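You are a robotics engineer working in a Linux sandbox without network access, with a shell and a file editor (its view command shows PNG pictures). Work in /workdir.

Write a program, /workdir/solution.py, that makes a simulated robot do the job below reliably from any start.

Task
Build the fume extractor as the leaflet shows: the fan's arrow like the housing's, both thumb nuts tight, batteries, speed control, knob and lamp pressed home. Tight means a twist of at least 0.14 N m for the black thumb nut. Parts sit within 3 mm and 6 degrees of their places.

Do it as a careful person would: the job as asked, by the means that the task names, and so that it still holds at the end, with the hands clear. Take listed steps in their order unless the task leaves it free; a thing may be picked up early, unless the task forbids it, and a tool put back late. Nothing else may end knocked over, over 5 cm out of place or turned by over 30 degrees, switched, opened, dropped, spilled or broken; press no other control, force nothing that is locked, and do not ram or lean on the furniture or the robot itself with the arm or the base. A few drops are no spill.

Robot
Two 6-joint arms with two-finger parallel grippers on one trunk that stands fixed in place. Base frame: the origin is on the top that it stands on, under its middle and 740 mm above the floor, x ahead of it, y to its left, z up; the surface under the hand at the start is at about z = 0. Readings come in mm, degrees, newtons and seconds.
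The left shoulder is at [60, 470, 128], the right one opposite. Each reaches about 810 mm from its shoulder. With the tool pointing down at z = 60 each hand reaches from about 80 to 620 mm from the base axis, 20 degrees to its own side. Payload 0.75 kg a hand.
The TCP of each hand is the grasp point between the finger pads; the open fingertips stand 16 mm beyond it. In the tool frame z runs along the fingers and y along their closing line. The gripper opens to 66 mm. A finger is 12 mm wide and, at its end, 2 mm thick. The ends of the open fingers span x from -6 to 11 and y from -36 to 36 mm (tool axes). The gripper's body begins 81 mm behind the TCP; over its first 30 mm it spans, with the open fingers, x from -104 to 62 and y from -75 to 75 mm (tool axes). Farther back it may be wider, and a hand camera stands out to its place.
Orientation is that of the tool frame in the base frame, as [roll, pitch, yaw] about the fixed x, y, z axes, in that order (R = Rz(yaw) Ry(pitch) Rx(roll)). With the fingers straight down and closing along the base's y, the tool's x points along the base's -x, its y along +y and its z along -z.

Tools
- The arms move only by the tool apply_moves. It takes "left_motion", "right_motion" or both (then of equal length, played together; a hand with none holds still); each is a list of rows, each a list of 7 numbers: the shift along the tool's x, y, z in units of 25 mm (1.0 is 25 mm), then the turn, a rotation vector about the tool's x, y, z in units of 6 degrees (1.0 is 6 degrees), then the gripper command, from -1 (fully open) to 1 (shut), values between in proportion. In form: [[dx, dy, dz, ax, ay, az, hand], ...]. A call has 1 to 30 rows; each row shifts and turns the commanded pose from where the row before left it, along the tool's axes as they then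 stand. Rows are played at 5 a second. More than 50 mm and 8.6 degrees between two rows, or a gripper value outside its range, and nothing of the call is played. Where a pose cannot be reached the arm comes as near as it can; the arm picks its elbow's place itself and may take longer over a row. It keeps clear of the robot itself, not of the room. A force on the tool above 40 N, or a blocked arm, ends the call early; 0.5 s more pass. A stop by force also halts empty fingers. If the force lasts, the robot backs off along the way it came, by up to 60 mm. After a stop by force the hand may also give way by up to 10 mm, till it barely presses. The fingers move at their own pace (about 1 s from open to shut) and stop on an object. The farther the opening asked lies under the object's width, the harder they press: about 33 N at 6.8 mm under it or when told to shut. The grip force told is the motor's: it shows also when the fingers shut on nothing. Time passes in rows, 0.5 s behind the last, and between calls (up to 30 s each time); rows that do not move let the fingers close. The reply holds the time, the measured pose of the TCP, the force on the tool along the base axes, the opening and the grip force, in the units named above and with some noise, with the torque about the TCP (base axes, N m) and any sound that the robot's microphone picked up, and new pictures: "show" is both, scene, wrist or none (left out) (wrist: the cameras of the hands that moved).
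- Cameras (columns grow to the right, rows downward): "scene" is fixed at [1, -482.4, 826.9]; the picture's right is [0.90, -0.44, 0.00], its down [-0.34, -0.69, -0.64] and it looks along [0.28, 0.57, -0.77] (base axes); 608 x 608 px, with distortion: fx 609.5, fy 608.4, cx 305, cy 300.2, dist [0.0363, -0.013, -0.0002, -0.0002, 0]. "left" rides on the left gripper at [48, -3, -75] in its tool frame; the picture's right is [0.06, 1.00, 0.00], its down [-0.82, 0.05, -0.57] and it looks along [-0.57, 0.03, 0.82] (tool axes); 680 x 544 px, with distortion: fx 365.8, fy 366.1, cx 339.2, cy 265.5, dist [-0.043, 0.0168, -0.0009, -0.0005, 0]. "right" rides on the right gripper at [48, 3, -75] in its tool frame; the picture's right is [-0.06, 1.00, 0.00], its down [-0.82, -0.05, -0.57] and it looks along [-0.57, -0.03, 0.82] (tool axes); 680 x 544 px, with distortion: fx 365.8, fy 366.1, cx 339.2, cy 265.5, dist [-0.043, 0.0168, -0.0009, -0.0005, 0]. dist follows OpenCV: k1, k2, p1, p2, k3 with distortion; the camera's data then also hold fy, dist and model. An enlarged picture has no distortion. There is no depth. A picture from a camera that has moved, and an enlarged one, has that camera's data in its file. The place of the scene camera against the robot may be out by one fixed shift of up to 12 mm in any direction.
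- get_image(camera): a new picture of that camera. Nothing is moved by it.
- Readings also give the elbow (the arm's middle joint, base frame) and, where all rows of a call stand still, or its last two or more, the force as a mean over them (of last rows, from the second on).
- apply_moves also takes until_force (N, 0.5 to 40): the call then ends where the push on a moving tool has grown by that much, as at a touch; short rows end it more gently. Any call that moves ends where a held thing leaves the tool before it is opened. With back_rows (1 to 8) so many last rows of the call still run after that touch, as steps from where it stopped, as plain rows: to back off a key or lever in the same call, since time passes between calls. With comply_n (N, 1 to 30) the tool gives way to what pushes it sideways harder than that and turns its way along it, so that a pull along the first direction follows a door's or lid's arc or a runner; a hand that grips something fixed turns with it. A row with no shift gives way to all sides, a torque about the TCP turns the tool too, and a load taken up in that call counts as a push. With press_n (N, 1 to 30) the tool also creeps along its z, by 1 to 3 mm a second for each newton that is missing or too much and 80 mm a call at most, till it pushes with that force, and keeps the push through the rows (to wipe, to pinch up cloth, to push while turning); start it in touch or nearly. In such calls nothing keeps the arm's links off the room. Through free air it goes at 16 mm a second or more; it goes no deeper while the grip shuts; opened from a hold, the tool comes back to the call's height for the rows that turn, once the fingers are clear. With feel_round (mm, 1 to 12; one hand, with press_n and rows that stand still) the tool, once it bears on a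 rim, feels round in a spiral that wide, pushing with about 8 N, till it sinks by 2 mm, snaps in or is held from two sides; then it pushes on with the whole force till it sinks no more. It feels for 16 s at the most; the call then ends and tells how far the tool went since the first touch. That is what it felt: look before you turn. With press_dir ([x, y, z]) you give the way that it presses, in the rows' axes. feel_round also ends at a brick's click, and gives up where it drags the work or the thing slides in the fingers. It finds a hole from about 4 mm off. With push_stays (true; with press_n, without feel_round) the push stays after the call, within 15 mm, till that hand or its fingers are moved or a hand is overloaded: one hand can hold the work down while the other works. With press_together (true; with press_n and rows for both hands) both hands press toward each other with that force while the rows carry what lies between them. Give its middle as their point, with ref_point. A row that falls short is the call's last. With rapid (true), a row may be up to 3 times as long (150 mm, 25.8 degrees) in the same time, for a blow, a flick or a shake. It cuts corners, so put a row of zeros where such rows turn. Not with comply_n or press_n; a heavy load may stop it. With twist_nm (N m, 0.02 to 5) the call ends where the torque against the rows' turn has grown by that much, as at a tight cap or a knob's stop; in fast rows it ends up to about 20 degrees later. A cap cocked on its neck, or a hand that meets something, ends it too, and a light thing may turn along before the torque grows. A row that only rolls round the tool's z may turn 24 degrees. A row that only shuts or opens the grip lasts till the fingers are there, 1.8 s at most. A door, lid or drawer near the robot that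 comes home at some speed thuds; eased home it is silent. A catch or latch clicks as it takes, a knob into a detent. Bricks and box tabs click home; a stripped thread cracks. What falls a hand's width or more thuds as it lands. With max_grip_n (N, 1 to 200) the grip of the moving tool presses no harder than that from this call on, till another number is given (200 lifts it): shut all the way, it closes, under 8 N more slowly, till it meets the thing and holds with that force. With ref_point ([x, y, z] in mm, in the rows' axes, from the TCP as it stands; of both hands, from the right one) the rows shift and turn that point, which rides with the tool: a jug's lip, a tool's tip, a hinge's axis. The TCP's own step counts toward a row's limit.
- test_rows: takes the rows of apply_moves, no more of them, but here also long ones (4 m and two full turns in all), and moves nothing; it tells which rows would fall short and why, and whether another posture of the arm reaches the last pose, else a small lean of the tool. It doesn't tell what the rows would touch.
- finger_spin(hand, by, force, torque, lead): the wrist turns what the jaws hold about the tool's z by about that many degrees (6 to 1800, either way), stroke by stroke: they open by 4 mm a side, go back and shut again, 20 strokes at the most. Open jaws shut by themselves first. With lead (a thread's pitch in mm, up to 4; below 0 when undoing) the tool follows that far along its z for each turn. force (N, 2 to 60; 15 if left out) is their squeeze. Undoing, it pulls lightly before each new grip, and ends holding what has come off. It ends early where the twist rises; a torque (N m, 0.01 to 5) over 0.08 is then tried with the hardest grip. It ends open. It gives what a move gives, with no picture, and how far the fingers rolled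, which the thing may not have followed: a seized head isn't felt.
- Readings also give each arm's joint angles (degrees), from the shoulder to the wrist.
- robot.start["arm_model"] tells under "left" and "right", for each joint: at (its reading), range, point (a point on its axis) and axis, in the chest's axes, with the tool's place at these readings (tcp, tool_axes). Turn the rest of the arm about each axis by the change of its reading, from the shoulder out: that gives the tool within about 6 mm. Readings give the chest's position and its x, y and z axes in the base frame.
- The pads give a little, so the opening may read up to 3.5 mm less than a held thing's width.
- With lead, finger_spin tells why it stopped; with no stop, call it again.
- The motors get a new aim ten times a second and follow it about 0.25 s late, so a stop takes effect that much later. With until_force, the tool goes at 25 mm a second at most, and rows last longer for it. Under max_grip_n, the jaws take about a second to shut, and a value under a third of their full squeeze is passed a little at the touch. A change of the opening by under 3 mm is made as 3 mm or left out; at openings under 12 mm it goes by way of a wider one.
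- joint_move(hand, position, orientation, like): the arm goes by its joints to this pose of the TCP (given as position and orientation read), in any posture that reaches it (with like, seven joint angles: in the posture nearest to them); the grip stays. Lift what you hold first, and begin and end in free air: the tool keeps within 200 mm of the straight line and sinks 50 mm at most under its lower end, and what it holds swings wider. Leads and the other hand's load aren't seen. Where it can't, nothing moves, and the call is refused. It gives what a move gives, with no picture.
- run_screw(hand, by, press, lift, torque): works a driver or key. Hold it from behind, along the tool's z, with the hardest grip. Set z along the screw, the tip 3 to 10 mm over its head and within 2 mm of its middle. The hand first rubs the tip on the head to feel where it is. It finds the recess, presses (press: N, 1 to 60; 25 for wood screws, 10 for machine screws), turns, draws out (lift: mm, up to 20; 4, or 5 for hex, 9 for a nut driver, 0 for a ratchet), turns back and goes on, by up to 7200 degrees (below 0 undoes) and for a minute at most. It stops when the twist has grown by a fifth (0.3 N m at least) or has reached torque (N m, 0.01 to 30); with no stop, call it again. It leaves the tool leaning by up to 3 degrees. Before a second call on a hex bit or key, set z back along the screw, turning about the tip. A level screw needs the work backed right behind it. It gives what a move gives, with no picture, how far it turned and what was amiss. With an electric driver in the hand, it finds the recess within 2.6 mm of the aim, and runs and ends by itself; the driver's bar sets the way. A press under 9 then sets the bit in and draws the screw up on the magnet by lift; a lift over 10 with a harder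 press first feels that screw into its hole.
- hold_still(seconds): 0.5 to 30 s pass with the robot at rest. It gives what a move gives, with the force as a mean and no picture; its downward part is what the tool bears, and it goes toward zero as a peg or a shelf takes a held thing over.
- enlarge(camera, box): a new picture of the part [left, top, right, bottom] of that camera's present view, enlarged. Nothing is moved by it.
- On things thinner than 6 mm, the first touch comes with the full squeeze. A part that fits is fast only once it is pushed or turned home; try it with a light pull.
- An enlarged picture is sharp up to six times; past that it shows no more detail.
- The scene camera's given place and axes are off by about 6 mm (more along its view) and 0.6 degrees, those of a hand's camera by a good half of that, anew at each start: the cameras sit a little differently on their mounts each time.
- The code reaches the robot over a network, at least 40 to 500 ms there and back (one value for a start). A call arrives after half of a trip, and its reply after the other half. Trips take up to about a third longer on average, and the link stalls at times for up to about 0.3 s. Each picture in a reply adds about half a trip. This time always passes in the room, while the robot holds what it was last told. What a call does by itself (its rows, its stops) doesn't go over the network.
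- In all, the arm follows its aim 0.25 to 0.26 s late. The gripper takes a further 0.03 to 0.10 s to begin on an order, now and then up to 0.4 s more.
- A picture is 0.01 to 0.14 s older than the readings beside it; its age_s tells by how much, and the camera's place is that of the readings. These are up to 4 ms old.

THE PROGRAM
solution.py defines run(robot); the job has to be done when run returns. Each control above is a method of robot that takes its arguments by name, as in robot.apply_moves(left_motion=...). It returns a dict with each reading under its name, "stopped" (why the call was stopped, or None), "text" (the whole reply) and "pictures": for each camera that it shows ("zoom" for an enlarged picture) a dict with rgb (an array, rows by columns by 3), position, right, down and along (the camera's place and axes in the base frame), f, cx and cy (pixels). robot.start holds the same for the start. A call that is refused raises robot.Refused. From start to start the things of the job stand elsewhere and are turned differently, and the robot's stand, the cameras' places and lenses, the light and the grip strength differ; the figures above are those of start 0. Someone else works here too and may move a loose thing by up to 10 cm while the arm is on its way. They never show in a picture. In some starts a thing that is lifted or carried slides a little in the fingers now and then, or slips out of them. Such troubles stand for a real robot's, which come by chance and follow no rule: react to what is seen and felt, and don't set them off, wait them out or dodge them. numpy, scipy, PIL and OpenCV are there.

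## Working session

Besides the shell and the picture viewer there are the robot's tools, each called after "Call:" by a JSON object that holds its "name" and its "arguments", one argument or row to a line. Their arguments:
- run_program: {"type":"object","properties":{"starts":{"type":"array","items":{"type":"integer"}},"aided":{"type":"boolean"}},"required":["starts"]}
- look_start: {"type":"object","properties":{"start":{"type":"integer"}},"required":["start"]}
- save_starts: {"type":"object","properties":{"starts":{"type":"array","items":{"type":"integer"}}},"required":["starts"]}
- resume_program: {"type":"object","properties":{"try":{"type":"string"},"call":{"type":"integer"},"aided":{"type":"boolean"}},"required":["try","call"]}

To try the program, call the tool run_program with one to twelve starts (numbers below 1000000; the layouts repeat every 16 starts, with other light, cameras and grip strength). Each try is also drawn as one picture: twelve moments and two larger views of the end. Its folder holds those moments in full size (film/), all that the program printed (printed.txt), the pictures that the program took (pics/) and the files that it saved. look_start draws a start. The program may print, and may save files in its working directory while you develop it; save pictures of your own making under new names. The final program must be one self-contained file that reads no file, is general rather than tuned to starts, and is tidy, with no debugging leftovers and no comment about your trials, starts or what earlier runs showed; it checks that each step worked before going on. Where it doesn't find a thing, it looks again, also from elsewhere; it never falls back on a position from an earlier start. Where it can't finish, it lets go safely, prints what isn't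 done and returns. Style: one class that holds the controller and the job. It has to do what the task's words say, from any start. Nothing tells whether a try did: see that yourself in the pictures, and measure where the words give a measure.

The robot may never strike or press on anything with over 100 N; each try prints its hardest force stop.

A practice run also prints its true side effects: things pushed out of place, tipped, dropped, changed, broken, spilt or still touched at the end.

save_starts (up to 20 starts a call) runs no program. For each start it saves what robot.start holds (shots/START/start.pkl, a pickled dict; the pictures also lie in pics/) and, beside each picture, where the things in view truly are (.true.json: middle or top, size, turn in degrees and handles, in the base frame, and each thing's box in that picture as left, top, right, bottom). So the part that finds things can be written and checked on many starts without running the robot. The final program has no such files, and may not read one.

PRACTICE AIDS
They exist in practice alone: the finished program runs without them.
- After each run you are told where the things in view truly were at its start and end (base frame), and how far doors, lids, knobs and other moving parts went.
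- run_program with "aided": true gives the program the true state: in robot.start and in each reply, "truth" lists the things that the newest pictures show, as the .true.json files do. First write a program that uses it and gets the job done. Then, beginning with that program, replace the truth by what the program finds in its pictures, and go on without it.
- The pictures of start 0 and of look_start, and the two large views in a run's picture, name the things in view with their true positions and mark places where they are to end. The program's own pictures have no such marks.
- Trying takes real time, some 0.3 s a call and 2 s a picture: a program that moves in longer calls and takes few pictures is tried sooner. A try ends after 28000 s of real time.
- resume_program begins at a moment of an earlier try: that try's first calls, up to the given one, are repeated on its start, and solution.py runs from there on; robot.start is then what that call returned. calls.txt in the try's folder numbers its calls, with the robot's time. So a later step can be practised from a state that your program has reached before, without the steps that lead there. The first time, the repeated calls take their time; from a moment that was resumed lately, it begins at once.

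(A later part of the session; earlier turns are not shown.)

```bash
cd /workdir && cat src/40_vision.py src/45_finding.py
```

```text
# ---------------------------------------------------------------- pictures and edge fitting

def make_view(picture):
    """A picture with its lens; at is the camera's pose as the robot gives it."""
    axes = np.c_[picture["right"], picture["down"], picture["along"]]
    u, _, v = np.linalg.svd(axes)
    rgb = np.asarray(picture["rgb"])
    return Record(rgb=rgb, smooth=cv2.GaussianBlur(rgb.astype(np.float32), (0, 0), 0.7),
                  at=pose(picture["position"], u @ v), size=np.array(rgb.shape[1::-1]),
                  focal=np.array([picture["f"], picture.get("fy", picture["f"])], float),
                  centre=np.array([picture["cx"], picture["cy"]], float),
                  lens=np.array(picture.get("dist", np.zeros(5)), float), blockers=[],
                  backdrop=None, slopes=None, masks=None, ground=None)


def distort(view, flat):
    k1, k2, p1, p2, k3 = view.lens
    x, y = flat[..., 0], flat[..., 1]
    r2 = np.minimum(x * x + y * y, 2.0)
    scale = 1 + r2 * (k1 + r2 * (k2 + r2 * k3))
    return np.stack([x * scale + 2 * p1 * x * y + p2 * (r2 + 2 * x * x),
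                     y * scale + p1 * (r2 + 2 * y * y) + 2 * p2 * x * y], -1)


def project(view, points):
    local = (np.asarray(points, float) - view.at[:3, 3]) @ view.at[:3, :3]
    return distort(view, local[..., :2] / np.maximum(local[..., 2:], 1e-3)) * view.focal + view.centre


def rays_through(view, pixels):
    wanted = (np.asarray(pixels, float) - view.centre) / view.focal
    flat = wanted.copy()
    for _ in range(5):
        flat += wanted - distort(view, flat)
    return np.concatenate([flat, np.ones(flat.shape[:-1] + (1,))], -1) @ view.at[:3, :3].T


def in_picture(view, pixels, margin=0.0):
    return ((pixels >= margin) & (pixels <= view.size - 1 - margin)).all(-1)


def sampled(picture, pixels):
    return cv2.remap(picture, pixels.astype(np.float32), None, cv2.INTER_LINEAR, borderMode=cv2.BORDER_REPLICATE)


def trace(view, form, where, others=(), limit=900):
    """The edge points of a shape that a view should show, with the change of colour across each."""
    eye = view.at[:3, 3]
    local_eye = carry(inverse(where), eye)
    facing = np.einsum("nkj,nj->nk", form.faces, unit(local_eye - form.points))
    front = facing > 0
    rim = front[:, 0] != front[:, 1]
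    printed = form.marks[form.owner]
    crease = front.all(1) & ~form.smooth & ((form.faces[:, 0] * form.faces[:, 1]).sum(1) < 0.9)
    chosen = np.flatnonzero(np.where(printed, facing[:, 1] > 0.15, rim | crease))
    pixels = project(view, carry(where, form.points[chosen]))
    chosen = chosen[in_picture(view, pixels, 4)]
    chosen = chosen[::1 + len(chosen) // (2 * limit)]
    points, tangents = carry(where, form.points[chosen]), form.tangents[chosen] @ where[:3, :3].T
    pixels = project(view, points)
    along = project(view, points + 0.1 * tangents) - pixels
    depth = (points - eye) @ view.at[:3, 2]
    length = np.linalg.norm(along, axis=1) * 10 * depth / view.focal[0]
    normals = unit(along)[:, ::-1] * [1, -1]
    bodies = [(form, where), *others]
    sides = np.stack([pixels - 0.8 * normals, pixels + 0.8 * normals])
    reach, tones, found = (a.reshape(2, -1) for a in cast(bodies, eye, rays_through(view, sides).reshape(-1, 3)))
    gap = reach - depth
    slack = 1.0 + 4 * depth / view.focal[0]
    own = (found == 0) & (np.abs(gap) < 3 * slack)
    seen = (gap.min(0) > -3 * slack) & own.any(0) & (length > 0.25) & ((gap > -0.3 * slack) | own).all(0)
    differ = tones[0] != tones[1]
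    seen &= differ | (np.abs(gap).max(0) > 4 * slack) | (crease[chosen] & own.all(0))
    if view.blockers:
        wide = np.stack([pixels - 3 * normals, pixels + 3 * normals])
        blocked = cast(view.blockers, eye, rays_through(view, wide).reshape(-1, 3))[0].reshape(2, -1)
        seen &= (blocked > depth).all(0)
    known = differ & (tones >= 0).all(0)
    change = np.where(known[:, None], TONE_RGB[tones[1]] - TONE_RGB[tones[0]], 0)
    strength = np.linalg.norm(change, axis=1)
    weights = form.weights[chosen] * np.minimum(length, 1) * np.where(differ, 1.0, 0.6)
    return Record(index=chosen[seen], local=form.points[chosen][seen], normals=normals[seen], pixels=pixels[seen],
                  change=(unit(change) * (strength > 95)[:, None])[seen], weights=weights[seen],
                  plain=(~differ)[seen], tones=tones.T[seen], own=own.T[seen])


def doubled(normals):
    """Vectors at twice the angle of some normals, which makes opposite ones equal."""
    return np.c_[normals[:, 0] ** 2 - normals[:, 1] ** 2, 2 * normals[:, 0] * normals[:, 1]]


def backdrop_of(view, bodies):
    """A picture of the edges between the tones of some bodies, which holds their doubled normals."""
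    picture = np.zeros((*view.size[::-1], 2), np.float32)
    for index, (form, where) in enumerate(bodies):
        edges = trace(view, form, where, bodies[:index] + bodies[index + 1:], 4000)
        pixels, normals = edges.pixels[~edges.plain], edges.normals[~edges.plain]
        for pixel, (u, v), value in zip(pixels, normals, doubled(normals).tolist()):
            cv2.line(picture, *np.int32(16 * (pixel + np.outer([-3, 3], [v, -u]))).tolist(), value, 2, shift=4)
    return picture


def edge_peaks(view, edges, reach):
    """Where the picture shows the expected edge across each edge point, to a fraction of a pixel, and how strongly.
    Edges of the view's backdrop, if it has one, hardly count."""
    steps = np.arange(-reach - 0.5, reach + 0.75, 0.5)
    line = edges.pixels[:, None] + steps[None, :, None] * edges.normals[:, None]
    colours = sum(sampled(view.smooth, line + side * edges.normals[:, None, ::-1] * [1, -1]) for side in (-1, 0, 1)) / 3
    slope = (colours[:, 2:] - colours[:, :-2]) * (90 / (colours[:, 1:-1].mean(-1, keepdims=True) + 40)) ** 0.25
    size = np.linalg.norm(slope, axis=-1)
    size[edges.change.any(1)[:, None] & (np.einsum("nsc,nc->ns", slope, edges.change) <= 0.3 * size)] = 0
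    left, middle, right = size[:, :-2], size[:, 1:-1], size[:, 2:]
    peak = (middle >= left) & (middle > right) & (middle > 2.5)
    places, heights = steps[2:-2] + 0.25 * (left - right) / np.minimum(left - 2 * middle + right, -1e-6) * peak, middle
    if view.backdrop is not None:
        known = np.einsum("nsk,nk->ns", sampled(view.backdrop, line[:, 2:-2]), doubled(edges.normals)) > 0.7
        heights = np.where(known, 1.5, heights)
    return places, heights * peak


def edge_jacobian(view, points, normals, pivot):
    """How far a nudge about the pivot moves each point across its edge, in pixels."""
    local = (points - view.at[:3, 3]) @ view.at[:3, :3]
    across = normals * view.focal / local[:, 2:]
    push = np.c_[across, -(across * local[:, :2]).sum(1) / local[:, 2]] @ view.at[:3, :3].T
    return np.c_[push, np.cross(points - pivot, push) * RAD]


def fit(views, form, where, spread, others=(), prior=None, pivot=None, reaches=(6, 3), limit=900):
    """Refines a shape's pose till its edges lie on those of the views. Spread holds it to the prior pose."""
    prior = where if prior is None else prior
    pivot = carry(where, (form.low + form.high) / 2) if pivot is None else pivot
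    spread = np.asarray(spread, float)
    hold = np.diag(spread ** -2) if spread.ndim == 1 else spread
    result = Record(pose=where, score=0.0, count=0.0, information=np.zeros((6, 6)), pivot=pivot, matches=[])
    for reach in reaches:
        traces = []
        for view in views:
            edges = trace(view, form, where, others, limit)
            if len(edges.index):
                traces.append((view, edges, *edge_peaks(view, edges, reach + 1)))
        if not traces:
            return result
        for width in np.geomspace(0.6 * reach, max(0.2 * reach, 0.6), 5):
            information, pull, hits, count, matches = np.zeros((6, 6)), np.zeros(6), 0.0, 0.0, []
            for view, edges, places, heights in traces:
                points = carry(where, edges.local)
                now = ((project(view, points) - edges.pixels) * edges.normals).sum(1)
                off = places - now[:, None]
                value = heights / (heights + 12) * np.exp(-0.5 * (off / (1.5 * width)) ** 2)
                rows, best = np.arange(len(now)), value.argmax(1)
                miss, height = off[rows, best], heights[rows, best]
                sure = height / (height + np.where(edges.plain, 3, 8))
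                weight = edges.weights * sure / (1 + (miss / width) ** 2) ** 2
                jacobian = edge_jacobian(view, points, edges.normals, pivot)
                information += jacobian.T @ (jacobian * weight[:, None])
                pull += jacobian.T @ (weight * miss)
                hits += edges.weights @ (np.minimum(1, 1.5 * sure) * np.exp(-0.5 * miss ** 2))
                count += edges.weights.sum()
                matches.append(Record(view=view, edges=edges, miss=miss, weight=weight, now=now))
            step = np.linalg.solve(information + hold, pull - hold @ difference(where, prior, pivot))
            where = nudged(where, step, pivot)
        result = Record(pose=where, score=hits / count, count=count, information=information, pivot=pivot,
                        matches=matches)
    return result


def slope_maps(view):
    """For eight directions, how clearly an edge across that direction passes near each pixel."""
    if view.slopes is None:
        dx, dy = (cv2.Sobel(view.smooth, cv2.CV_32F, *order, scale=0.125) for order in ((1, 0), (0, 1)))
        xx, xy, yy = (cv2.GaussianBlur((a * b).sum(-1), (0, 0), 0.8) for a, b in ((dx, dx), (dx, dy), (dy, dy)))
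        size = np.sqrt(xx + yy)
        clear = np.clip(size / (size + 6) - 0.2, 0, None) / (xx + yy + 1e-3)
        view.slopes = np.stack([
            cv2.GaussianBlur(cv2.dilate(clear * np.maximum((xx - yy) * np.cos(a) + 2 * xy * np.sin(a), 0)
                                        .astype(np.float32), np.ones((3, 3))), (0, 0), 1.0)
            for a in np.arange(8) * np.pi / 4]).astype(np.float16)
    return view.slopes.astype(np.float32)


def directions(normals):
    return np.round(np.arctan2(normals[:, 1], normals[:, 0]) * 8 / np.pi).astype(int) % 8


def slid(maps, layers, pixels, weights, reach):
    """For every shift within reach, the weighted sum that some pixels collect from maps padded by that reach."""
    total = np.zeros((2 * reach + 1, 2 * reach + 1), np.float32)
    pixels = np.round(pixels).astype(int).clip(0, np.array(maps.shape[:0:-1]) - 2 * reach - 1)
    for layer, (u, v), weight in zip(layers.tolist(), pixels.tolist(), weights.tolist()):
        total += weight * maps[layer, v:v + 2 * reach + 1, u:u + 2 * reach + 1]
    return total


def sweep(view, form, where, others, reach, rolls=(0,), scales=(1,), keep=3):
    """Slides a shape's outline over the picture; returns the poses at which it matches best."""
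    edges = trace(view, form, where, others, 300)
    if len(edges.index) < 8:
        return []
    maps = np.pad(slope_maps(view), ((0, 0), (reach, reach), (reach, reach)), constant_values=0.15)
    middle = edges.pixels.mean(0)
    found = []
    for roll, scale in itertools.product(rolls, scales):
        spin = turn([0, 0, roll])[:2, :2]
        total = slid(maps, directions(edges.normals @ spin.T), (edges.pixels - middle) @ spin.T * scale + middle,
                     edges.weights, reach)
        for v, u in np.argwhere(total == ndimage.maximum_filter(total, 9)):
            found.append((total[v, u], roll, scale, np.array([u, v]) - reach))
    found.sort(key=lambda item: -item[0])
    eye, poses, taken = view.at[:3, 3], [], []
    ray = unit(rays_through(view, middle))
    distance = np.linalg.norm(carry(where, edges.local).mean(0) - eye)
    for _, roll, scale, shift in found:
        if all(np.abs(shift - other).max() > 4 for other in taken):
            taken.append(shift)
            rotation = swing(ray, unit(rays_through(view, middle + shift))) @ turn(ray * roll)
            poses.append(pose(eye - rotation @ eye, rotation) @ shifted(where, ray * distance * (1 / scale - 1)))
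            if len(poses) == keep:
                break
    return poses


def seek_site(view, site, others, pivot):
    """Fits the site to a view whose camera may be well off its pose."""
    def best_of(starts):
        return max((fit([view], site, start, [10, 10, 10, 2, 2, 2], others, pivot=pivot, reaches=(8, 5, 3), limit=500)
                    for start in starts), key=lambda result: result.score)

    best = best_of([np.eye(4), *sweep(view, site, np.eye(4), others, 70, (-5, -2.5, 0, 2.5, 5), (0.96, 1, 1.04))])
    for tilt in (2.0, 4.0, 2.0):
        if best.score < 0.68 and best.matches:
            focus = carry(best.pose, np.median(best.matches[0].edges.local, axis=0))
            best = best_of([best.pose] + [nudged(best.pose, np.r_[0, 0, 0, tilt * spin[:3, 0]], focus)
                                          for spin in spins(60)])
    return best


# ---------------------------------------------------------------- finding things in pictures

SEARCH_GRID = np.stack(np.meshgrid(np.arange(-330.0, 196, 5), np.arange(-470.0, 471, 5)), -1)


def tone_masks(view):
    """For each tone, the pixels that could show it."""
    if view.masks is None:
        hue, colour, value = cv2.split(cv2.cvtColor(view.smooth / 255, cv2.COLOR_RGB2HSV))
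        value = value / max(np.percentile(value, 80), 0.45)

        def hues(low, high, least, darkest=0.2):
            return ((hue - low) % 360 < (high - low) % 360) & (colour > least) & (value > darkest)
        board = hues(75, 175, 0.12, 0.36) & (colour < 0.5)
        pale = (colour < 0.36) & (value > 0.42) & ~board
        grey = (colour < 0.5) | (value < 0.22)
        masks = dict(board=board, table=pale, white=pale, steel=pale | (value > 0.25) & ~board,
                     housing=grey & (value < 0.75), black=grey & (value < 0.5) & ~board, yellow=hues(36, 62, 0.55),
                     orange=hues(13, 36, 0.6), red=hues(340, 22, 0.55, 0.15), blue=hues(195, 235, 0.42),
                     green=hues(95, 150, 0.5))
        view.masks = np.stack([masks[name] for name in TONES])
    return view.masks


def hull(pixels):
    return cv2.convexHull(np.clip(pixels, -2e3, 3e3).astype(np.float32))[:, 0]


def grown(mask, by):
    return cv2.dilate(mask.astype(np.uint8), np.ones((2 * by + 1,) * 2, np.uint8)) > 0


def explained(view, bodies):
    """The pixels that show the fingers, the leaflet, the bare ground or a known body."""
    masks = tone_masks(view)
    if view.ground is None:
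        grid = np.stack(np.meshgrid(*(np.arange(0, n, 4) + 1.5 for n in view.size)), -1)
        eye, rays = view.at[:3, 3], rays_through(view, grid)
        x, y, _ = np.moveaxis(eye + rays * (BOARD.top / 2 - eye[2]) / np.minimum(rays[..., 2:], -1e-3), -1, 0)
        hidden = np.isfinite(cast(view.blockers, eye, rays.reshape(-1, 3))[0]).reshape(x.shape) | (x > LEAFLET_X)
        hidden, board, table = (cv2.resize(grown(mask, 1).astype(np.uint8), tuple(view.size)) > 0
                                for mask in (hidden, inside_board(x, y) > -3, inside_board(x, y) < 3))
        pale = masks[TONE["table"]] & table & ~hidden
        cream = np.log(view.smooth + 10) @ np.array([2.0, 0.5, -1.5], np.float32)
        usual = cv2.blur(cream * pale, (91, 91)) / (cv2.blur(pale.astype(np.float32), (91, 91)) + 1e-4)
        view.ground = hidden | board & masks[TONE["board"]] | pale & (cv2.blur(cream, (3, 3)) < usual + 0.14)
    cover = np.zeros(masks.shape, np.uint8)
    for form, where in bodies:
        for piece in form.pieces:
            corners = carry(where, piece.corners)
            if piece.tone > TONE["table"] and ((corners - view.at[:3, 3]) @ view.at[:3, 2]).min() > 5:
                outline = np.round(hull(project(view, corners))).astype(np.int32)
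                cv2.fillConvexPoly(cover[piece.tone], outline, 1)
                cv2.polylines(cover[piece.tone], [outline], True, 1, 5)
    return view.ground | (cover & masks).any(0)


def inside_board(x, y):
    return np.minimum(np.minimum(x - BOARD.x0, BOARD.x1 - x), np.minimum(y - BOARD.y0, BOARD.y1 - y))


def ground_level(place):
    return BOARD.top * (inside_board(place[..., 0], place[..., 1]) > 0)


def set_down(kind, lie, place, level=None):
    """The pose of a part that is turned as given, has its middle over a place and touches the ground."""
    rotation = lie[:3, :3]
    level = ground_level(np.asarray(place)) if level is None else level
    x, y, _ = np.r_[place[:2], 0] - rotation @ kind.middle
    return pose((x, y, level - (kind.form.corners @ rotation[2]).min()), rotation)


def unhidden(view, places, bodies, margin):
    """Which of the places a view has in its picture with nothing in front of them."""
    rays = places - view.at[:3, 3]
    seen = (rays @ view.at[:3, 2] > 25) & in_picture(view, project(view, places), margin)
    seen[seen] = cast([*view.blockers, *bodies], view.at[:3, 3], rays[seen])[0] > 0.98
    return seen


def filled(sums, pixels, half):
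    """The share of set pixels in squares around some pixels, from a mask's integral picture."""
    (u0, v0), (u1, v1) = (np.round(pixels + side * half[:, None]).clip(0, np.array(sums.shape[::-1]) - 1).astype(int).T
                          for side in (-1, 1))
    return (sums[v1, u1] - sums[v0, u1] - sums[v1, u0] + sums[v0, u0]) / np.maximum((u1 - u0) * (v1 - v0), 1)


def likely_places(views, kind, others, floor):
    """Places at which the views agree that something new of a kind's tone lies, each with its share of the votes.
    Floor gives the height at which it would lie for each point of the search grid, or NaN where it can't be."""
    places = np.dstack([SEARCH_GRID, floor + kind.size / 2]).reshape(-1, 3)
    votes, voters = np.zeros(len(places)), np.full(len(places), 0.25)
    for view in views:
        novel = tone_masks(view)[TONE[kind.tone]] & view.novel
        sums = cv2.integral(cv2.morphologyEx(novel.astype(np.uint8), cv2.MORPH_OPEN, np.ones((2, 2), np.uint8)))
        seen = unhidden(view, places, others, 3)
        rays = places[seen] - view.at[:3, 3]
        pixels, scale = project(view, places[seen]), view.focal[0] / (rays @ view.at[:3, 2])
        inner, outer = (filled(sums, pixels, half * scale) for half in (0.55 * kind.size, 1.3 * kind.radius + 6))
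        excess = np.maximum(inner - 1.5 * outer, 0)
        weights = np.minimum(1, (300 / np.linalg.norm(rays, axis=1)) ** 3)
        votes[seen] += weights * excess / (excess + 0.08)
        voters[seen] += weights
    share = cv2.GaussianBlur((votes / voters).reshape(floor.shape), (0, 0), kind.size / 20)
    peaks = np.flatnonzero((share == ndimage.maximum_filter(share, 1 + 2 * int(kind.size / 7))) & (share > 0.12)
                           & np.isfinite(floor))
    return sorted(zip(places[peaks], share.ravel()[peaks]), key=lambda item: -item[1])


def guesses(view, kind, place, level, keep):
    """The resting poses near a place in which a part would best explain a view."""
    eye = view.at[:3, 3]
    reach = int((8 + 0.6 * kind.radius) * view.focal[0] / np.linalg.norm(place - eye))
    gains = np.where(tone_masks(view), view.novel, -1.0).astype(np.float32)
    border = ((0, 0), (reach, reach), (reach, reach))
    gains, slopes = np.pad(gains, border), np.pad(slope_maps(view) - 0.2, border)
    ranked = []
    for lie in kind.lies:
        where = set_down(kind, lie, place, level)
        pixels = project(view, carry(where, kind.form.corners))
        grid = np.stack(np.meshgrid(*np.linspace(pixels.min(0), pixels.max(0), 14).T), -1).reshape(-1, 2)
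        tones = cast([(kind.form, where)], eye, rays_through(view, grid))[1]
        hit = (tones >= 0) & in_picture(view, grid)
        edges = trace(view, kind.form, where, (), 60)
        cell = np.ptp(pixels, axis=0).prod() / 13 ** 2
        total = (slid(gains, tones[hit], grid[hit], np.full(hit.sum(), np.sqrt(cell / max(hit.sum(), 1))), reach)
                 + slid(slopes, directions(edges.normals), edges.pixels,
                        edges.weights * np.sqrt(cell * hit.sum()) * 2 / max(edges.weights.sum(), 1e-6), reach))
        middle = carry(where, kind.middle)
        ray = rays_through(view, project(view, middle) + np.unravel_index(total.argmax(), total.shape)[::-1] - reach)
        ranked.append((total.max(), shifted(where, eye + ray * (middle[2] - eye[2]) / ray[2] - middle)))
    chosen = []
    for _, where in sorted(ranked, key=lambda item: -item[0]):
        if len(chosen) < keep and not any(alike(kind, where, other, 25) for other in chosen):
            chosen.append(where)
    return chosen


def nearest_twin(kind, where, other, twins=None):
    """Of the poses that put a part's body where it is, the one that is turned most like another."""
    options = where @ (kind.twins if twins is None else twins)
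    return options[(options[:, :3, :3] * other[:3, :3]).sum((1, 2)).argmax()]


def alike(kind, a, b, degrees):
    return np.linalg.norm(difference(nearest_twin(kind, a, b, kind.lookalikes), b)[3:]) < degrees


def agreement(view, form, where, others):
    """How well a view's colours agree with a shape at a pose, and the share of the shape that is in sight."""
    corners = carry(where, form.corners)
    if ((corners - view.at[:3, 3]) @ view.at[:3, 2]).min() < 5:
        return 0.0, 0.0
    pixels = project(view, corners)
    grid = np.stack(np.meshgrid(*np.linspace(pixels.min(0), pixels.max(0), 56).T), -1).reshape(-1, 2)
    rays = rays_through(view, grid)
    reach, tones, _ = cast([(form, where)], view.at[:3, 3], rays)
    hit = np.isfinite(reach)
    seen = hit & in_picture(view, grid)
    seen[seen] = cast([*others, *view.blockers], view.at[:3, 3], rays[seen])[0] > reach[seen] - 2
    if not seen.any():
        return 0.0, 0.0
    u, v = np.round(grid[seen]).astype(int).T
    counts = np.bincount(tones[seen], minlength=len(TONES))
    hits = np.bincount(tones[seen], tone_masks(view)[tones[seen], v, u], len(TONES))
    return (hits / np.sqrt(np.maximum(counts, 1))).sum() / np.sqrt(counts).sum(), seen.sum() / hit.sum()


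def judged(views, kind, where, others, spread, reaches=(6, 3)):
    """A part's pose fitted to views, with two figures from 0 to 1 for how well they bear it out: quality for a
    part that is sought, and belief, which allows for shade and reflections, for one that is expected there."""
    result = fit(views, kind.form, where, spread, others, reaches=reaches, limit=250)
    colours, shares = np.array([agreement(view, kind.form, result.pose, others) for view in views]).T
    colour, outline = colours @ shares / max(shares.sum(), 1e-6), result.score * min(1.0, 2.5 * shares.max())
    result.quality, result.belief = outline * colour ** 2, outline * min(1.0, 0.25 + 1.25 * colour)
    return result


def levelled(kind, where):
    """The pose of a part that lies about so, if it lies flat on the board or the table."""
    up = where[2, :3]
    ups = np.array([rest[2, :3] @ twin[:3, :3] for rest in kind.rests[:kind.flat_rests] for twin in kind.twins])
    best = ups[(ups @ up).argmax()]
    if kind.round:
        best = np.r_[unit(up[:2] + 1e-9) * np.linalg.norm(best[:2]), best[2]]
    return set_down(kind, pose(rotation=swing(where[:3, :3] @ best, Z) @ where[:3, :3]), carry(where, kind.middle))


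def locate(views, kind, where, others, reaches=(6, 3)):
    """Fits a loose part: flat on the ground, unless the views clearly say otherwise."""
    free = judged(views, kind, where, others, [5, 5, 2.5, 8, 8, 10], reaches)
    flat = judged(views, kind, levelled(kind, free.pose), others, [3, 3, 0.05, 0.05, 0.05, 5], reaches[-2:])
    corners = carry(flat.pose, kind.form.corners)
    on_rim = abs(inside_board(corners[:, 0], corners[:, 1]).clip(-6, 6).mean()) < 5.9
    return flat if flat.quality > free.quality - (0.03 if on_rim else 0.2) else free


def views_of(views, kind, place, others, count):
    """The views that show a part at a place best: from nearby, and with little in front of it."""
    around = place + np.vstack([circle(0.7 * kind.radius, 0.3 * kind.size, count=8), [0, 0, 0.3 * kind.size]])
    worth = np.array([unhidden(view, around, others, 3).mean() ** 3 / np.linalg.norm(place - view.at[:3, 3])
                      for view in views])
    return [views[i] for i in np.argsort(-worth)[:count] if worth[i] > 0.15 * worth.max()]


def search(views, kind, others, floor, count=1):
    """The best places at which the views show parts of a kind that are not among the known bodies."""
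    found = []

    def weigh(where):
        near = views_of(views, kind, carry(where, kind.middle), others, 3)
        return locate(near, kind, where, others, (5 + kind.radius / 8, 5, 3)) if near else Record(quality=0.0)

    for view in views:
        view.novel = ~explained(view, others)
    for place, share in likely_places(views, kind, others, floor)[:count + 4]:
        if sum(result.quality > 0.45 for result in found) >= count:
            break
        tries = [weigh(where) for view in views_of(views, kind, place, others, 2)
                 for where in guesses(view, kind, place, place[2] - kind.size / 2, 2)]
        for result in sorted((result for result in tries if result.quality > 0.1), key=lambda r: -r.quality)[:1]:
            middle = carry(result.pose, kind.middle)
            strayed = np.linalg.norm((middle - place)[:2]) > kind.radius + 5
            result.quality *= min(1.0, share / 0.4) * (0.6 if strayed else 1.0) * (middle[0] < LEAFLET_X)
            found.append(result)
        found.sort(key=lambda result: -result.quality)
        middles = [carry(result.pose, kind.middle) for result in found]
        found = [result for i, result in enumerate(found)
                 if all(np.linalg.norm(middles[i] - middle) > 0.7 * kind.size for middle in middles[:i])]
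    return found


def arrow_turn(views, kind, where, others):
    """Of the poses that put a part's body where it is, the one whose yellow marks the views show, and by how
    many square mm of yellow it beats the next."""
    options = where @ kind.lookalikes
    scores = np.zeros(len(options))
    for view in views:
        pixels = project(view, carry(where, kind.form.corners))
        low, high = pixels.min(0).clip(0, view.size - 1), pixels.max(0).clip(0, view.size - 1)
        grid = np.stack(np.meshgrid(*np.linspace(low, high, 110).T), -1).reshape(-1, 2)
        rays = rays_through(view, grid)
        reach = cast([(kind.form, where)], view.at[:3, 3], rays)[0]
        seen = reach < cast([*others, *view.blockers], view.at[:3, 3], rays)[0]
        u, v = np.round(grid[seen]).astype(int).T
        areas = np.prod((high - low) / 110 / view.focal) * reach[seen] ** 2
        worth = np.where(tone_masks(view)[TONE["yellow"], v, u], 1.0, -0.7) * areas
        scores += [worth @ (cast([(kind.form, o)], view.at[:3, 3], rays[seen])[1] == TONE["yellow"]) for o in options]
    return options[scores.argmax()], scores.max() - np.sort(scores)[-2]


def rough_site(view):
    """The site's pose in the base frame, from where the scene picture shows the green board."""
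    cell = 5.0
    xs, ys = np.arange(-300, 1000, cell), np.arange(-800, 800, cell)
    pixels = project(view, np.stack([*np.meshgrid(xs, ys), np.full((len(ys), len(xs)), BOARD.top)], -1))
    u, v = np.moveaxis(np.round(pixels).clip(0, view.size - 1).astype(int), -1, 0)
    masks = tone_masks(view)
    seen = (1.0 * masks[TONE["board"], v, u] - masks[TONE["table"], v, u]) * in_picture(view, pixels)
    span = np.arange(-460, 461, cell)
    grid = np.stack(np.meshgrid(span, span), -1)
    best = (-np.inf, None)
    for yaw in np.arange(-45, 46, 1.5):
        x, y = np.moveaxis(grid @ turn(yaw * Z)[:2, :2], -1, 0)
        pattern = np.where(inside_board(x, y) > 0, 1.0, -1.0 * (inside_board(x, y) > -40))
        match = cv2.matchTemplate(seen.astype(np.float32), pattern.astype(np.float32), cv2.TM_CCORR)
        _, value, _, (column, row) = cv2.minMaxLoc(match)
        if value > best[0]:
            best = (value, pose((xs[column] + 460, ys[row] + 460, 0), turn(yaw * Z)))
    return best[1]
```

```bash
cd /workdir && cat src/70_looking.py src/75_inventory.py src/85_handling.py
```

```text
    # ------------------------------------------------------------ looking

    def bodies(self, without=None):
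        return [(self.site, np.eye(4)), (TABLE, np.eye(4))] + [
            (part.kind.form, part.pose) for part in self.parts if part is not without and part.pose is not None]

    def look(self, arm):
        """Takes a picture with a hand's camera, finds the camera's pose from the site and learns from that."""
        self.regain_aim(arm)
        view = make_view(self.send(arm, arm.aim[None], show="wrist")["pictures"][arm.side])
        tool, others = self.tool(arm), self.bodies()[1:]
        view.at, pivot = tool @ arm.mount, tool[:3, 3]
        self.block(view, arm, tool)
        rough = len(arm.sightings) < 3
        result = fit([view], self.site, np.eye(4), [1.5, 1.5, 1.5, 0.3, 0.3, 0.3], others, pivot=pivot)
        if rough or result.score < 0.5 and result.count > 150:
            sought = seek_site(view, self.site, others, pivot)
            result = sought if sought.score > max(result.score + 0.15 * (not rough), 0.55) else result
        view.sighted = result.score > (0.55 if rough else 0.42) and result.count > 40
        if view.sighted:
            view.at = inverse(result.pose) @ view.at
            slopes = jacobian(arm.shoulder, self.joints(arm), pivot)
            trust = min(1, 100 / result.count) * min(1, result.score / 0.65) ** 4
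            spread = (np.linalg.inv(trust * result.information + 1e-3 * np.eye(6))
                      + slopes @ np.diag(SLACK_SPREAD ** 2) @ slopes.T)
            arm.sightings.append(Record(q=arm.read, way=arm.way, camera=view.at, pivot=pivot, jacobian=slopes,
                                        whitener=np.linalg.inv(np.linalg.cholesky(spread))))
            calibrate(arm)
        view.tool = view.at @ inverse(arm.mount)
        self.block(view, arm, view.tool)
        if view.sighted and not rough:
            self.track_housing(view)
        del view.blockers[1:]
        return view

    @staticmethod
    def block(view, arm, tool):
        view.blockers = [(finger_shape(arm.held.width if arm.held else arm.width), tool)]
        view.blockers += [(arm.held.part.kind.form, tool @ arm.held.in_hand)] if arm.held else []

    def track_housing(self, view):
        """Follows the housing, which has some play between its stops, together with what is fitted to it."""
        others, best = [(BENCH, np.eye(4))] + self.bodies()[1:], None
        for yaw in (0, -1.2, 1.2):
            start = nudged(self.housing, yaw * np.r_[0, 0, 0, Z])
            result = fit([view], HOUSING, start, [0.3, 0.3, 0.01, 0.01, 0.01, 0.3], others)
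            best = result if best is None or result.score > best.score + 0.06 else best
            if best.score > 0.65 or best.count < 40:
                break
        if best.score > 0.5 and best.count > 40:
            found = pose(best.pose[:3, 3] * [1, 1, 0], turn(turn_vector(best.pose) * Z))
            for part in self.parts:
                part.pose = found @ inverse(self.housing) @ part.pose if part.fitted else part.pose
            self.housing, self.site = found, site_shape(found)

    def outlooks(self, arm, target=None, distance=(230, 340), slant=(0, 28), count=1500):
        """Random joint sets from which a hand's camera looks down at a target, or anywhere at the work area."""
        draw = self.random.uniform
        targets = np.c_[draw(-280, 160, count), draw(-400, 400, count), np.zeros(count)] if target is None else target
        looking = about(2, draw(0, 360, count)) @ about(1, 180 - np.sqrt(draw(*np.square(slant), count)))
        tools = np.tile(np.eye(4), (count, 1, 1))
        tools[:, :3, :3] = looking @ about(2, draw(0, 360, count)) @ about(1, np.full(count, 14.0))
        tools[:, :3, 3] = (targets - looking[..., 2] * draw(*distance, count)[:, None]
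                           - tools[:, :3, :3] @ arm.mount[:3, 3])
        q = self.joints_for(arm, tools)
        q = q[(leeway(q) > 4) & (np.abs(q[:, 3]) < 70)]
        q = q[self.headroom(arm, q) > (12 if len(arm.sightings) > 2 else 35)]
        return q[clearance(self.maps(), arm.shoulder @ forward(q), *gripper_points(OPEN)) > 0]

    def effort(self, arm, q):
        """About how many seconds it takes to get to each set of joints."""
        return (np.abs(q - self.joints(arm)) / [25, 25, 30, 38, 38, 38]).max(-1)

    def look_at(self, target, unlike=(), part=None, arms=None, side=0 * Z, **limits):
        """Looks at a place from nearby, with nothing in between: unlike earlier views, and from a side if given."""
        choices = []
        for arm in arms or self.arms:
            options = self.outlooks(arm, target, **limits)
            cameras = arm.shoulder @ forward(options) @ arm.mount
            rays = cameras[:, :3, 3] - target
            novelty = np.min([np.linalg.norm(unit(rays) - unit(view.at[:3, 3] - target), axis=1)
                              + 0.2 * np.linalg.norm(cameras[:, :3, 0] - view.at[:3, 0], axis=1) for view in unlike]
                             + [np.full(len(options), 0.9)], 0)
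            hidden = sum(cast(self.bodies(part), target + 0.5 * corner, rays)[0] < 1
                         for corner in circle(part.kind.radius, 4, count=5)) if part else 0
            costs = self.effort(arm, options) + 5 * self.parked(arm) + 4 * hidden
            costs -= 10 * novelty + 30 * unit(rays) @ side
            choices += [(costs.min(), arm, options[costs.argmin()])] if len(options) else []
        if not choices:
            raise Trouble("a place can't be looked at")
        _, arm, q = min(choices, key=lambda choice: choice[0])
        arm.opening = OPEN
        self.travel(self.use(arm), q)
        return self.look(arm)

    def in_sight(self, view):
        rays = WORK_AREA - view.at[:3, 3]
        seen = (np.linalg.norm(rays, axis=1) < 430) & (unit(rays)[:, 2] < -0.7)
        seen[seen] = unhidden(view, WORK_AREA[seen], self.bodies(), 25)
        return seen

    def scan(self, arm, need, count):
        """Looks from where most of the work area that needs a look is in sight; returns the views."""
        views, fingers = [], finger_shape(OPEN + 6)
        with self.keeping_high(), contextlib.suppress(Trouble):
            for _ in range(count):
                arm.opening = OPEN
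                options = self.outlooks(arm, count=700)[:90]
                gains = np.array([need @ self.in_sight(Record(**{**vars(arm.lens), "at": tool @ arm.mount,
                                                                 "blockers": [(fingers, tool)]}))
                                  for tool in arm.shoulder @ forward(options)])
                if gains.max(initial=0) < 14:
                    break
                self.travel(self.use(arm), options[(gains / (6 + self.effort(arm, options))).argmax()])
                views.append(self.look(arm))
                need[self.in_sight(views[-1])] *= 0.25
        return views

    @contextlib.contextmanager
    def keeping_high(self):
        """Keeps the hands above anything that may stand in the work area unseen."""
        self.furniture.append(UNSEEN)
        try:
            yield
        finally:
            self.furniture.pop()

    def survey(self):
        """Finds the site, calibrates both arms on it and returns views of the whole work area."""
        site = rough_site(make_view(self.robot.start["pictures"]["scene"]))
        for arm in self.arms:
            arm.shoulder = arm.rough_shoulder = inverse(site) @ arm.base
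        stands = [(inverse(site)[:3, 3], 60, 700)] + [(arm.shoulder[:3, 3], 110, 190) for arm in self.arms]
        self.furniture = [lathe([(radius, 0), (radius, top)], "black", *place[:2]) for place, radius, top in stands]
        self.furniture += [box(LEAFLET_X + 15 * i, 400, -330, 330, 0, 30 * (i + 1), "white") for i in range(10)]
        self.furniture += [box(-100, 200, -640, BOARD.y0 - 30, 0, 90, "blue")]
        self.furniture += [box(-560, 400, y + 118 * np.sign(y), 720 * np.sign(y), 0, 900, "white")
                           for y in (arm.shoulder[1, 3] for arm in self.arms)]
        free = heights_at(height_maps(self.furniture), 1, SEARCH_GRID) == 0
        self.ground = np.where(free, ground_level(SEARCH_GRID), np.nan)
        need, views = np.ones(len(WORK_AREA)), []
        for arm in self.arms[::-1]:
            first = []
            for _ in range(12):
                with self.keeping_high(), contextlib.suppress(Trouble):
                    first.append(self.look_at(np.array([-30.0, 0, 30]), first, arms=[arm], distance=(280, 380),
                                              slant=(0, 40)))
                    need[self.in_sight(first[-1])] *= 0.4 if first[-1].sighted else 1
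                if len(arm.sightings) == 3:
                    break
            else:
                raise Trouble("the housing was not found")
            views += [view for view in first if view.sighted] + self.scan(arm, need, 7)
        return views

    # ------------------------------------------------------------ keeping track of the parts

    def inventory(self, views):
        """Finds the parts: first those that stand in the holders, then the loose ones, then by new looks the rest."""
        self.parts = [Record(kind=kind, pose=None, fitted=False, origin=None) for kind, _ in STEPS]
        for kind, (x, y, _) in zip((FAN, CARBON, PLEATED, FLEECE, GRILLE, GRILLE), HOLDERS):
            part = next(part for part in self.parts if part.kind is kind and part.pose is None)
            part.pose = part.origin = pose((x, y, HOLDER_FLOOR))
        for part in [part for part in self.parts if part.pose is not None]:
            self.find_at(views, part, part.pose)
        order = [LID, PLEATED, CARBON, BATTERY, LAMP, KNOB, FAN, FLEECE, CONTROL, GRILLE, NUT]
        for part in sorted(self.parts, key=lambda part: order.index(part.kind)):
            if part.pose is None:
                self.find_in(views, part, [self.ground], 0.5)
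        for step, part in enumerate(self.parts):
            if part.pose is None:
                with contextlib.suppress(Trouble):
                    self.recover(part, self.seat(step))

    def find_in(self, views, part, floors, certain=1.0):
        """Searches views for a part; a find that is not certain has to be borne out by a closer look."""
        others = self.bodies(part)
        results = [result for floor in floors for result in search(views, part.kind, others, floor)]
        for result in sorted(results, key=lambda result: -result.quality)[:3]:
            part.pose = result.pose
            with contextlib.suppress(Trouble):
                if (result.quality > certain and (part.kind is not NUT or part.pose[2, 2] > 0.99)
                        or result.quality > 0.15 and self.examine(part)):
                    return True
        part.pose = None
        return False

    def relocate(self, views, part):
        """Measures a loose part's pose from views of about where it is; tells whether it is there."""
        kind, others = part.kind, self.bodies(part)
        place, starts = carry(part.pose, kind.middle), [part.pose]
        level = max(carry(part.pose, kind.form.corners)[:, 2].min(), 0)
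        for view in views:
            view.novel = ~explained(view, others)
            starts += guesses(view, kind, place, level if level > BOARD.top + 5 else None, 2)
        result = max((locate(views, kind, start, others, (12, 6, 3)) for start in starts), key=lambda r: r.quality)
        found = result.quality > 0.42 or result.belief > 0.62
        if found:
            part.pose = nearest_twin(kind, result.pose, part.pose, kind.lookalikes)
        return found

    def examine(self, part):
        place, views = carry(part.pose, part.kind.middle), []
        for _ in range(2):
            views.append(self.look_at(place, views, part, distance=np.add((130, 200), part.kind.radius), slant=(0, 35)))
        return self.relocate(views, part)

    def recover(self, part, seat):
        """Looks for a part around the place where it was last known, then farther and farther from there."""
        last = next(where for where in (part.pose, part.origin, seat) if where is not None)
        place = carry(last, part.kind.middle)
        hints = [where for where in (seat, shifted(seat, 5 * Z), part.origin) if where is not None]
        part.pose, views = None, []
        tops = heights_at(self.maps(), 3 * (part.kind.radius > 50), SEARCH_GRID)
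        floors = [self.ground, np.where(tops > self.ground + 4, tops, np.nan)]
        for radius in (110, 110, 250, 900, 900):
            need = 1.0 * (np.linalg.norm((WORK_AREA - place)[:, :2], axis=1) < radius)
            for arm in sorted(self.arms, key=lambda arm: np.linalg.norm(arm.shoulder[:3, 3] - place)):
                fresh = self.scan(arm, need, 3 if radius < 200 else 6)
                views = views[-12:] + fresh
                if fresh and (any(self.find_at(views, part, hint) for hint in hints)
                              or self.find_in(views, part, floors)):
                    return
        raise Trouble(f"the {part.kind.name} can't be found")

    def find_at(self, views, part, where):
        """Tells whether views show a part at a pose that it is likely to have."""
        others = self.bodies(part)
        views = views_of(views, part.kind, carry(where, part.kind.middle) + 0.3 * part.kind.size * Z, others, 3)
        result = judged(views, part.kind, where, others, [1, 1, 1, 1, 1, 1], (4, 3)) if len(views) > 1 else None
        part.pose = result.pose if result and (result.quality > 0.3 or result.belief > 0.55) else None
        return part.pose is not None

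    def read_arrow(self, part, views=()):
        """Makes sure which way round the fan stands, from its arrow and the label on its hub."""
        place, others, views = carry(part.pose, part.kind.middle), self.bodies(part), list(views)
        face, edge = part.pose[:3, 1], np.cross(part.pose[:3, 1], Z)
        sides = [0 * Z, edge, -edge, face, -face, edge, -edge]
        while True:
            part.pose, lead = arrow_turn(views, part.kind, part.pose, others)
            if lead > 40:
                return
            if not sides:
                raise Lost("the fan's arrow can't be seen", part)
            views.append(self.look_at(place, views, part, side=sides.pop(0), distance=(170, 260), slant=(20, 55)))

    # ------------------------------------------------------------ handling

    def widest_gap(self, maps, tool, width, gaps):
        """The widest of some gaps by which the fingers can stand off a part without meeting anything."""
        fitting = [gap for gap in gaps if clearance(maps, tool[None], *gripper_points(width + gap))[0] > 0]
        return max(fitting[0] if fitting else gaps[-1], 12.5 - width)

    def approach(self, arm, tool, offset, speed=44.0):
        """Brings the tool to some offset from a pose at which it is to work."""
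        self.attempt = (arm, tool)
        self.travel(self.use(arm), self.within_reach(arm, shifted(tool, offset)), speed)

    def sight_part(self, arm, part, reaches):
        """Looks at a part from where the hand is. Returns its pose as the hand has to meet it."""
        view = self.look(arm)
        result = judged([view], part.kind, part.pose, self.bodies(part), [4, 4, 1, 1.5, 1.5, 5], reaches)
        if result.belief > 0.5:
            part.pose = nearest_twin(part.kind, result.pose, part.pose)
        elif not self.relocate([view], part):
            if result.belief < 0.38:
                raise Lost(f"the {part.kind.name} is not where it was", part)
            part.pose = nearest_twin(part.kind, result.pose, part.pose)
        return self.tool(arm) @ inverse(view.tool) @ part.pose

    def pick(self, move):
        """Takes a part from where it lies and lifts it clear."""
        arm, part, kind = move.arm, move.part, move.part.kind
        hold = inverse(part.pose) @ move.pick
        up = unit(Z - move.pick[2, 1] * move.pick[:3, 1])
        gap = self.widest_gap(self.maps(part), move.pick, move.width, (22, 16, 12, 9, 7))
        tips = carry(move.pick, gripper_points(move.width + gap)[0])[:, 2].min()
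        clear = carry(part.pose, kind.form.corners)[:, 2].max() - tips + 4
        offsets = np.outer(clear + np.arange(22, 80, 8), up)
        room = clearance(self.maps(), np.array([shifted(move.pick, by) for by in offsets]), *gripper_points(OPEN))
        arm.opening = OPEN
        self.approach(arm, move.pick, offsets[np.minimum(room, 2).argmax()])
        first = self.sight_part(arm, part, (14, 7, 3))
        if np.abs(difference(first @ hold, move.pick)).max() > 9:
            raise Trouble(f"the {kind.name} has shifted")
        arm.opening = min(move.width + gap, OPEN)
        self.glide(arm, shifted(first @ hold, up * clear), 12.0, still=2)
        goal = self.sight_part(arm, part, (7, 3)) @ hold
        point = carry(goal, PAD)
        self.settle(arm, shifted(goal, up * clear), point + up * clear, within=min(1.2, gap / 8))
        self.glide(arm, goal, 7.0)
        if self.settle(arm, goal, point, within=0.9, tries=3) > 3.5:
            raise Trouble(f"the fingers do not get to the {kind.name}")
        in_hand = inverse(self.tool(arm)) @ goal @ inverse(hold)
        self.set_opening(arm, 0)
        if not max(move.width - 4.5, 1.5) < arm.width < move.width + 2:
            raise Lost(f"the fingers missed the {kind.name}", part)
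        squeezed = in_hand @ hold
        in_hand = nudged(in_hand, np.r_[-carry(squeezed, PAD)[1] * Y, turn_vector(swing(squeezed[:3, 1], Y))],
                         carry(squeezed, PAD))
        arm.held = Record(part=part, in_hand=in_hand, width=move.width)
        part.origin, part.pose = part.pose, None
        self.lift(arm, 22.0, up)

    def within_reach(self, arm, tool):
        """The joints for a tool pose; if it is out of reach, for the same point with the tool leaning a little."""
        toward = unit(np.cross(Z, arm.shoulder[:3, 3] - tool[:3, 3]))
        options = self.joints_for(arm, np.array([nudged(tool, np.r_[0, 0, 0, toward * lean], carry(tool, PAD))
                                                 for lean in np.arange(0, 25, 1.5)]))
        return options[np.minimum(leeway(options), 1).argmax()]

    def lift(self, arm, height, up=Z):
        start = self.tool(arm)
        path = np.array([self.within_reach(arm, shifted(start, up * h)) for h in np.linspace(0, height, 8)])
        self.follow(arm, paced(np.unwrap(path, axis=0, period=360), 10.0), learn=False)

    def sight_load(self, arm):
        """Measures how the held part sits in the fingers, where it may have slid."""
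        held, view = arm.held, self.look(arm)
        form, others = held.part.kind.detail or held.part.kind.form, self.bodies()
        view.backdrop, axes = backdrop_of(view, others), np.kron(np.eye(2), view.tool[:3, :3])
        hold = axes @ np.diag(np.array([3, 0.7, 3, 1, 4, 1.5]) ** -2) @ axes.T + np.diag([1.0, 1, 0, 0, 0, 0])
        pivot, expected = carry(view.tool, PAD), view.tool @ held.in_hand

        def worth(result):
            slip = difference(result.pose, expected, pivot) / [30, 30, 30, 14, 14, 14]
            return np.sqrt(result.count) * (result.score - 0.3) * np.exp(-np.linalg.norm(slip))

        best = fit([view], form, expected, hold, others, pivot=pivot, reaches=(8, 4, 3), limit=400)
        if best.score < 0.72:
            starts = [nudged(expected, np.r_[-slide * Z, twist * view.tool[:3, 1]], pivot)
                      for slide, twist in itertools.product((-3, 0, 3, 6, 9), (0, -10, 10))]
            starts += sweep(view, form, expected, others, 30, (-3, 0, 3), (0.94, 1, 1.06), 4)
            best = max([best] + [fit([view], form, start, hold, others, expected, pivot, (10, 5, 3), 400)
                                 for start in starts], key=worth)
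        if best.score > 0.35:
            held.in_hand = inverse(view.tool) @ best.pose

    def push(self, arm, goal, force, rows=4, speed=6.0):
        """Moves the tool down toward a pose, with a force that builds up on the last part of the way."""
        start = self.tool(arm)
        step = difference(goal, start)
        path = paced(self.joints_for(arm, np.array([nudged(start, step * s) for s in np.linspace(0, 1, 12)])), speed)
        press = np.outer(np.r_[np.zeros(len(path)), np.linspace(0, force, rows + 1)[1:]], [0, 0, -1, 0, 0, 0])
        return self.follow(arm, np.vstack([path, np.tile(path[-1], (rows, 1))]), still=2, press=press)

    def relax(self, arm):
        """Takes all force off the tool, where it is."""
        self.follow(arm, np.tile(self.joints(arm), (2, 1)), learn=False)

    def release(self, arm):
        """Lets go of the held part and draws the fingers up clear of it."""
        kind, tool = arm.held.part.kind, self.tool(arm)
        width = np.ptp(kind.form.corners @ arm.held.in_hand[1, :3]) if kind.round else arm.held.width
        opening = width + self.widest_gap(self.maps(), tool, width, (16, 12, 9, 6, 4))
        part = self.give_up_load(arm)
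        self.set_opening(arm, opening)
        tips = carry(tool, gripper_points(round(opening))[0])[:, 2].min()
        self.lift(arm, carry(part.pose, kind.form.corners)[:, 2].max() - tips + 20)

    def bring(self, arm, goal, height):
        """Carries the held part to some height over a pose, and returns the nearest twin of that pose."""
        held = arm.held
        self.approach(arm, goal @ inverse(held.in_hand), Z * height, 36.0)
        self.sight_load(arm)
        return nearest_twin(held.part.kind, goal, self.tool(arm) @ held.in_hand)

    def put_down(self, arm, goal):
        goal = self.bring(arm, goal, 22)
        tool = goal @ inverse(arm.held.in_hand)
        self.glide(arm, shifted(tool, 5 * Z), 8.0)
        self.settle(arm, shifted(tool, 5 * Z), within=1.5, tries=2)
        self.push(arm, shifted(tool, -Z), 1.5, rows=1, speed=3.0)
        self.relax(arm)
        self.release(arm)
```

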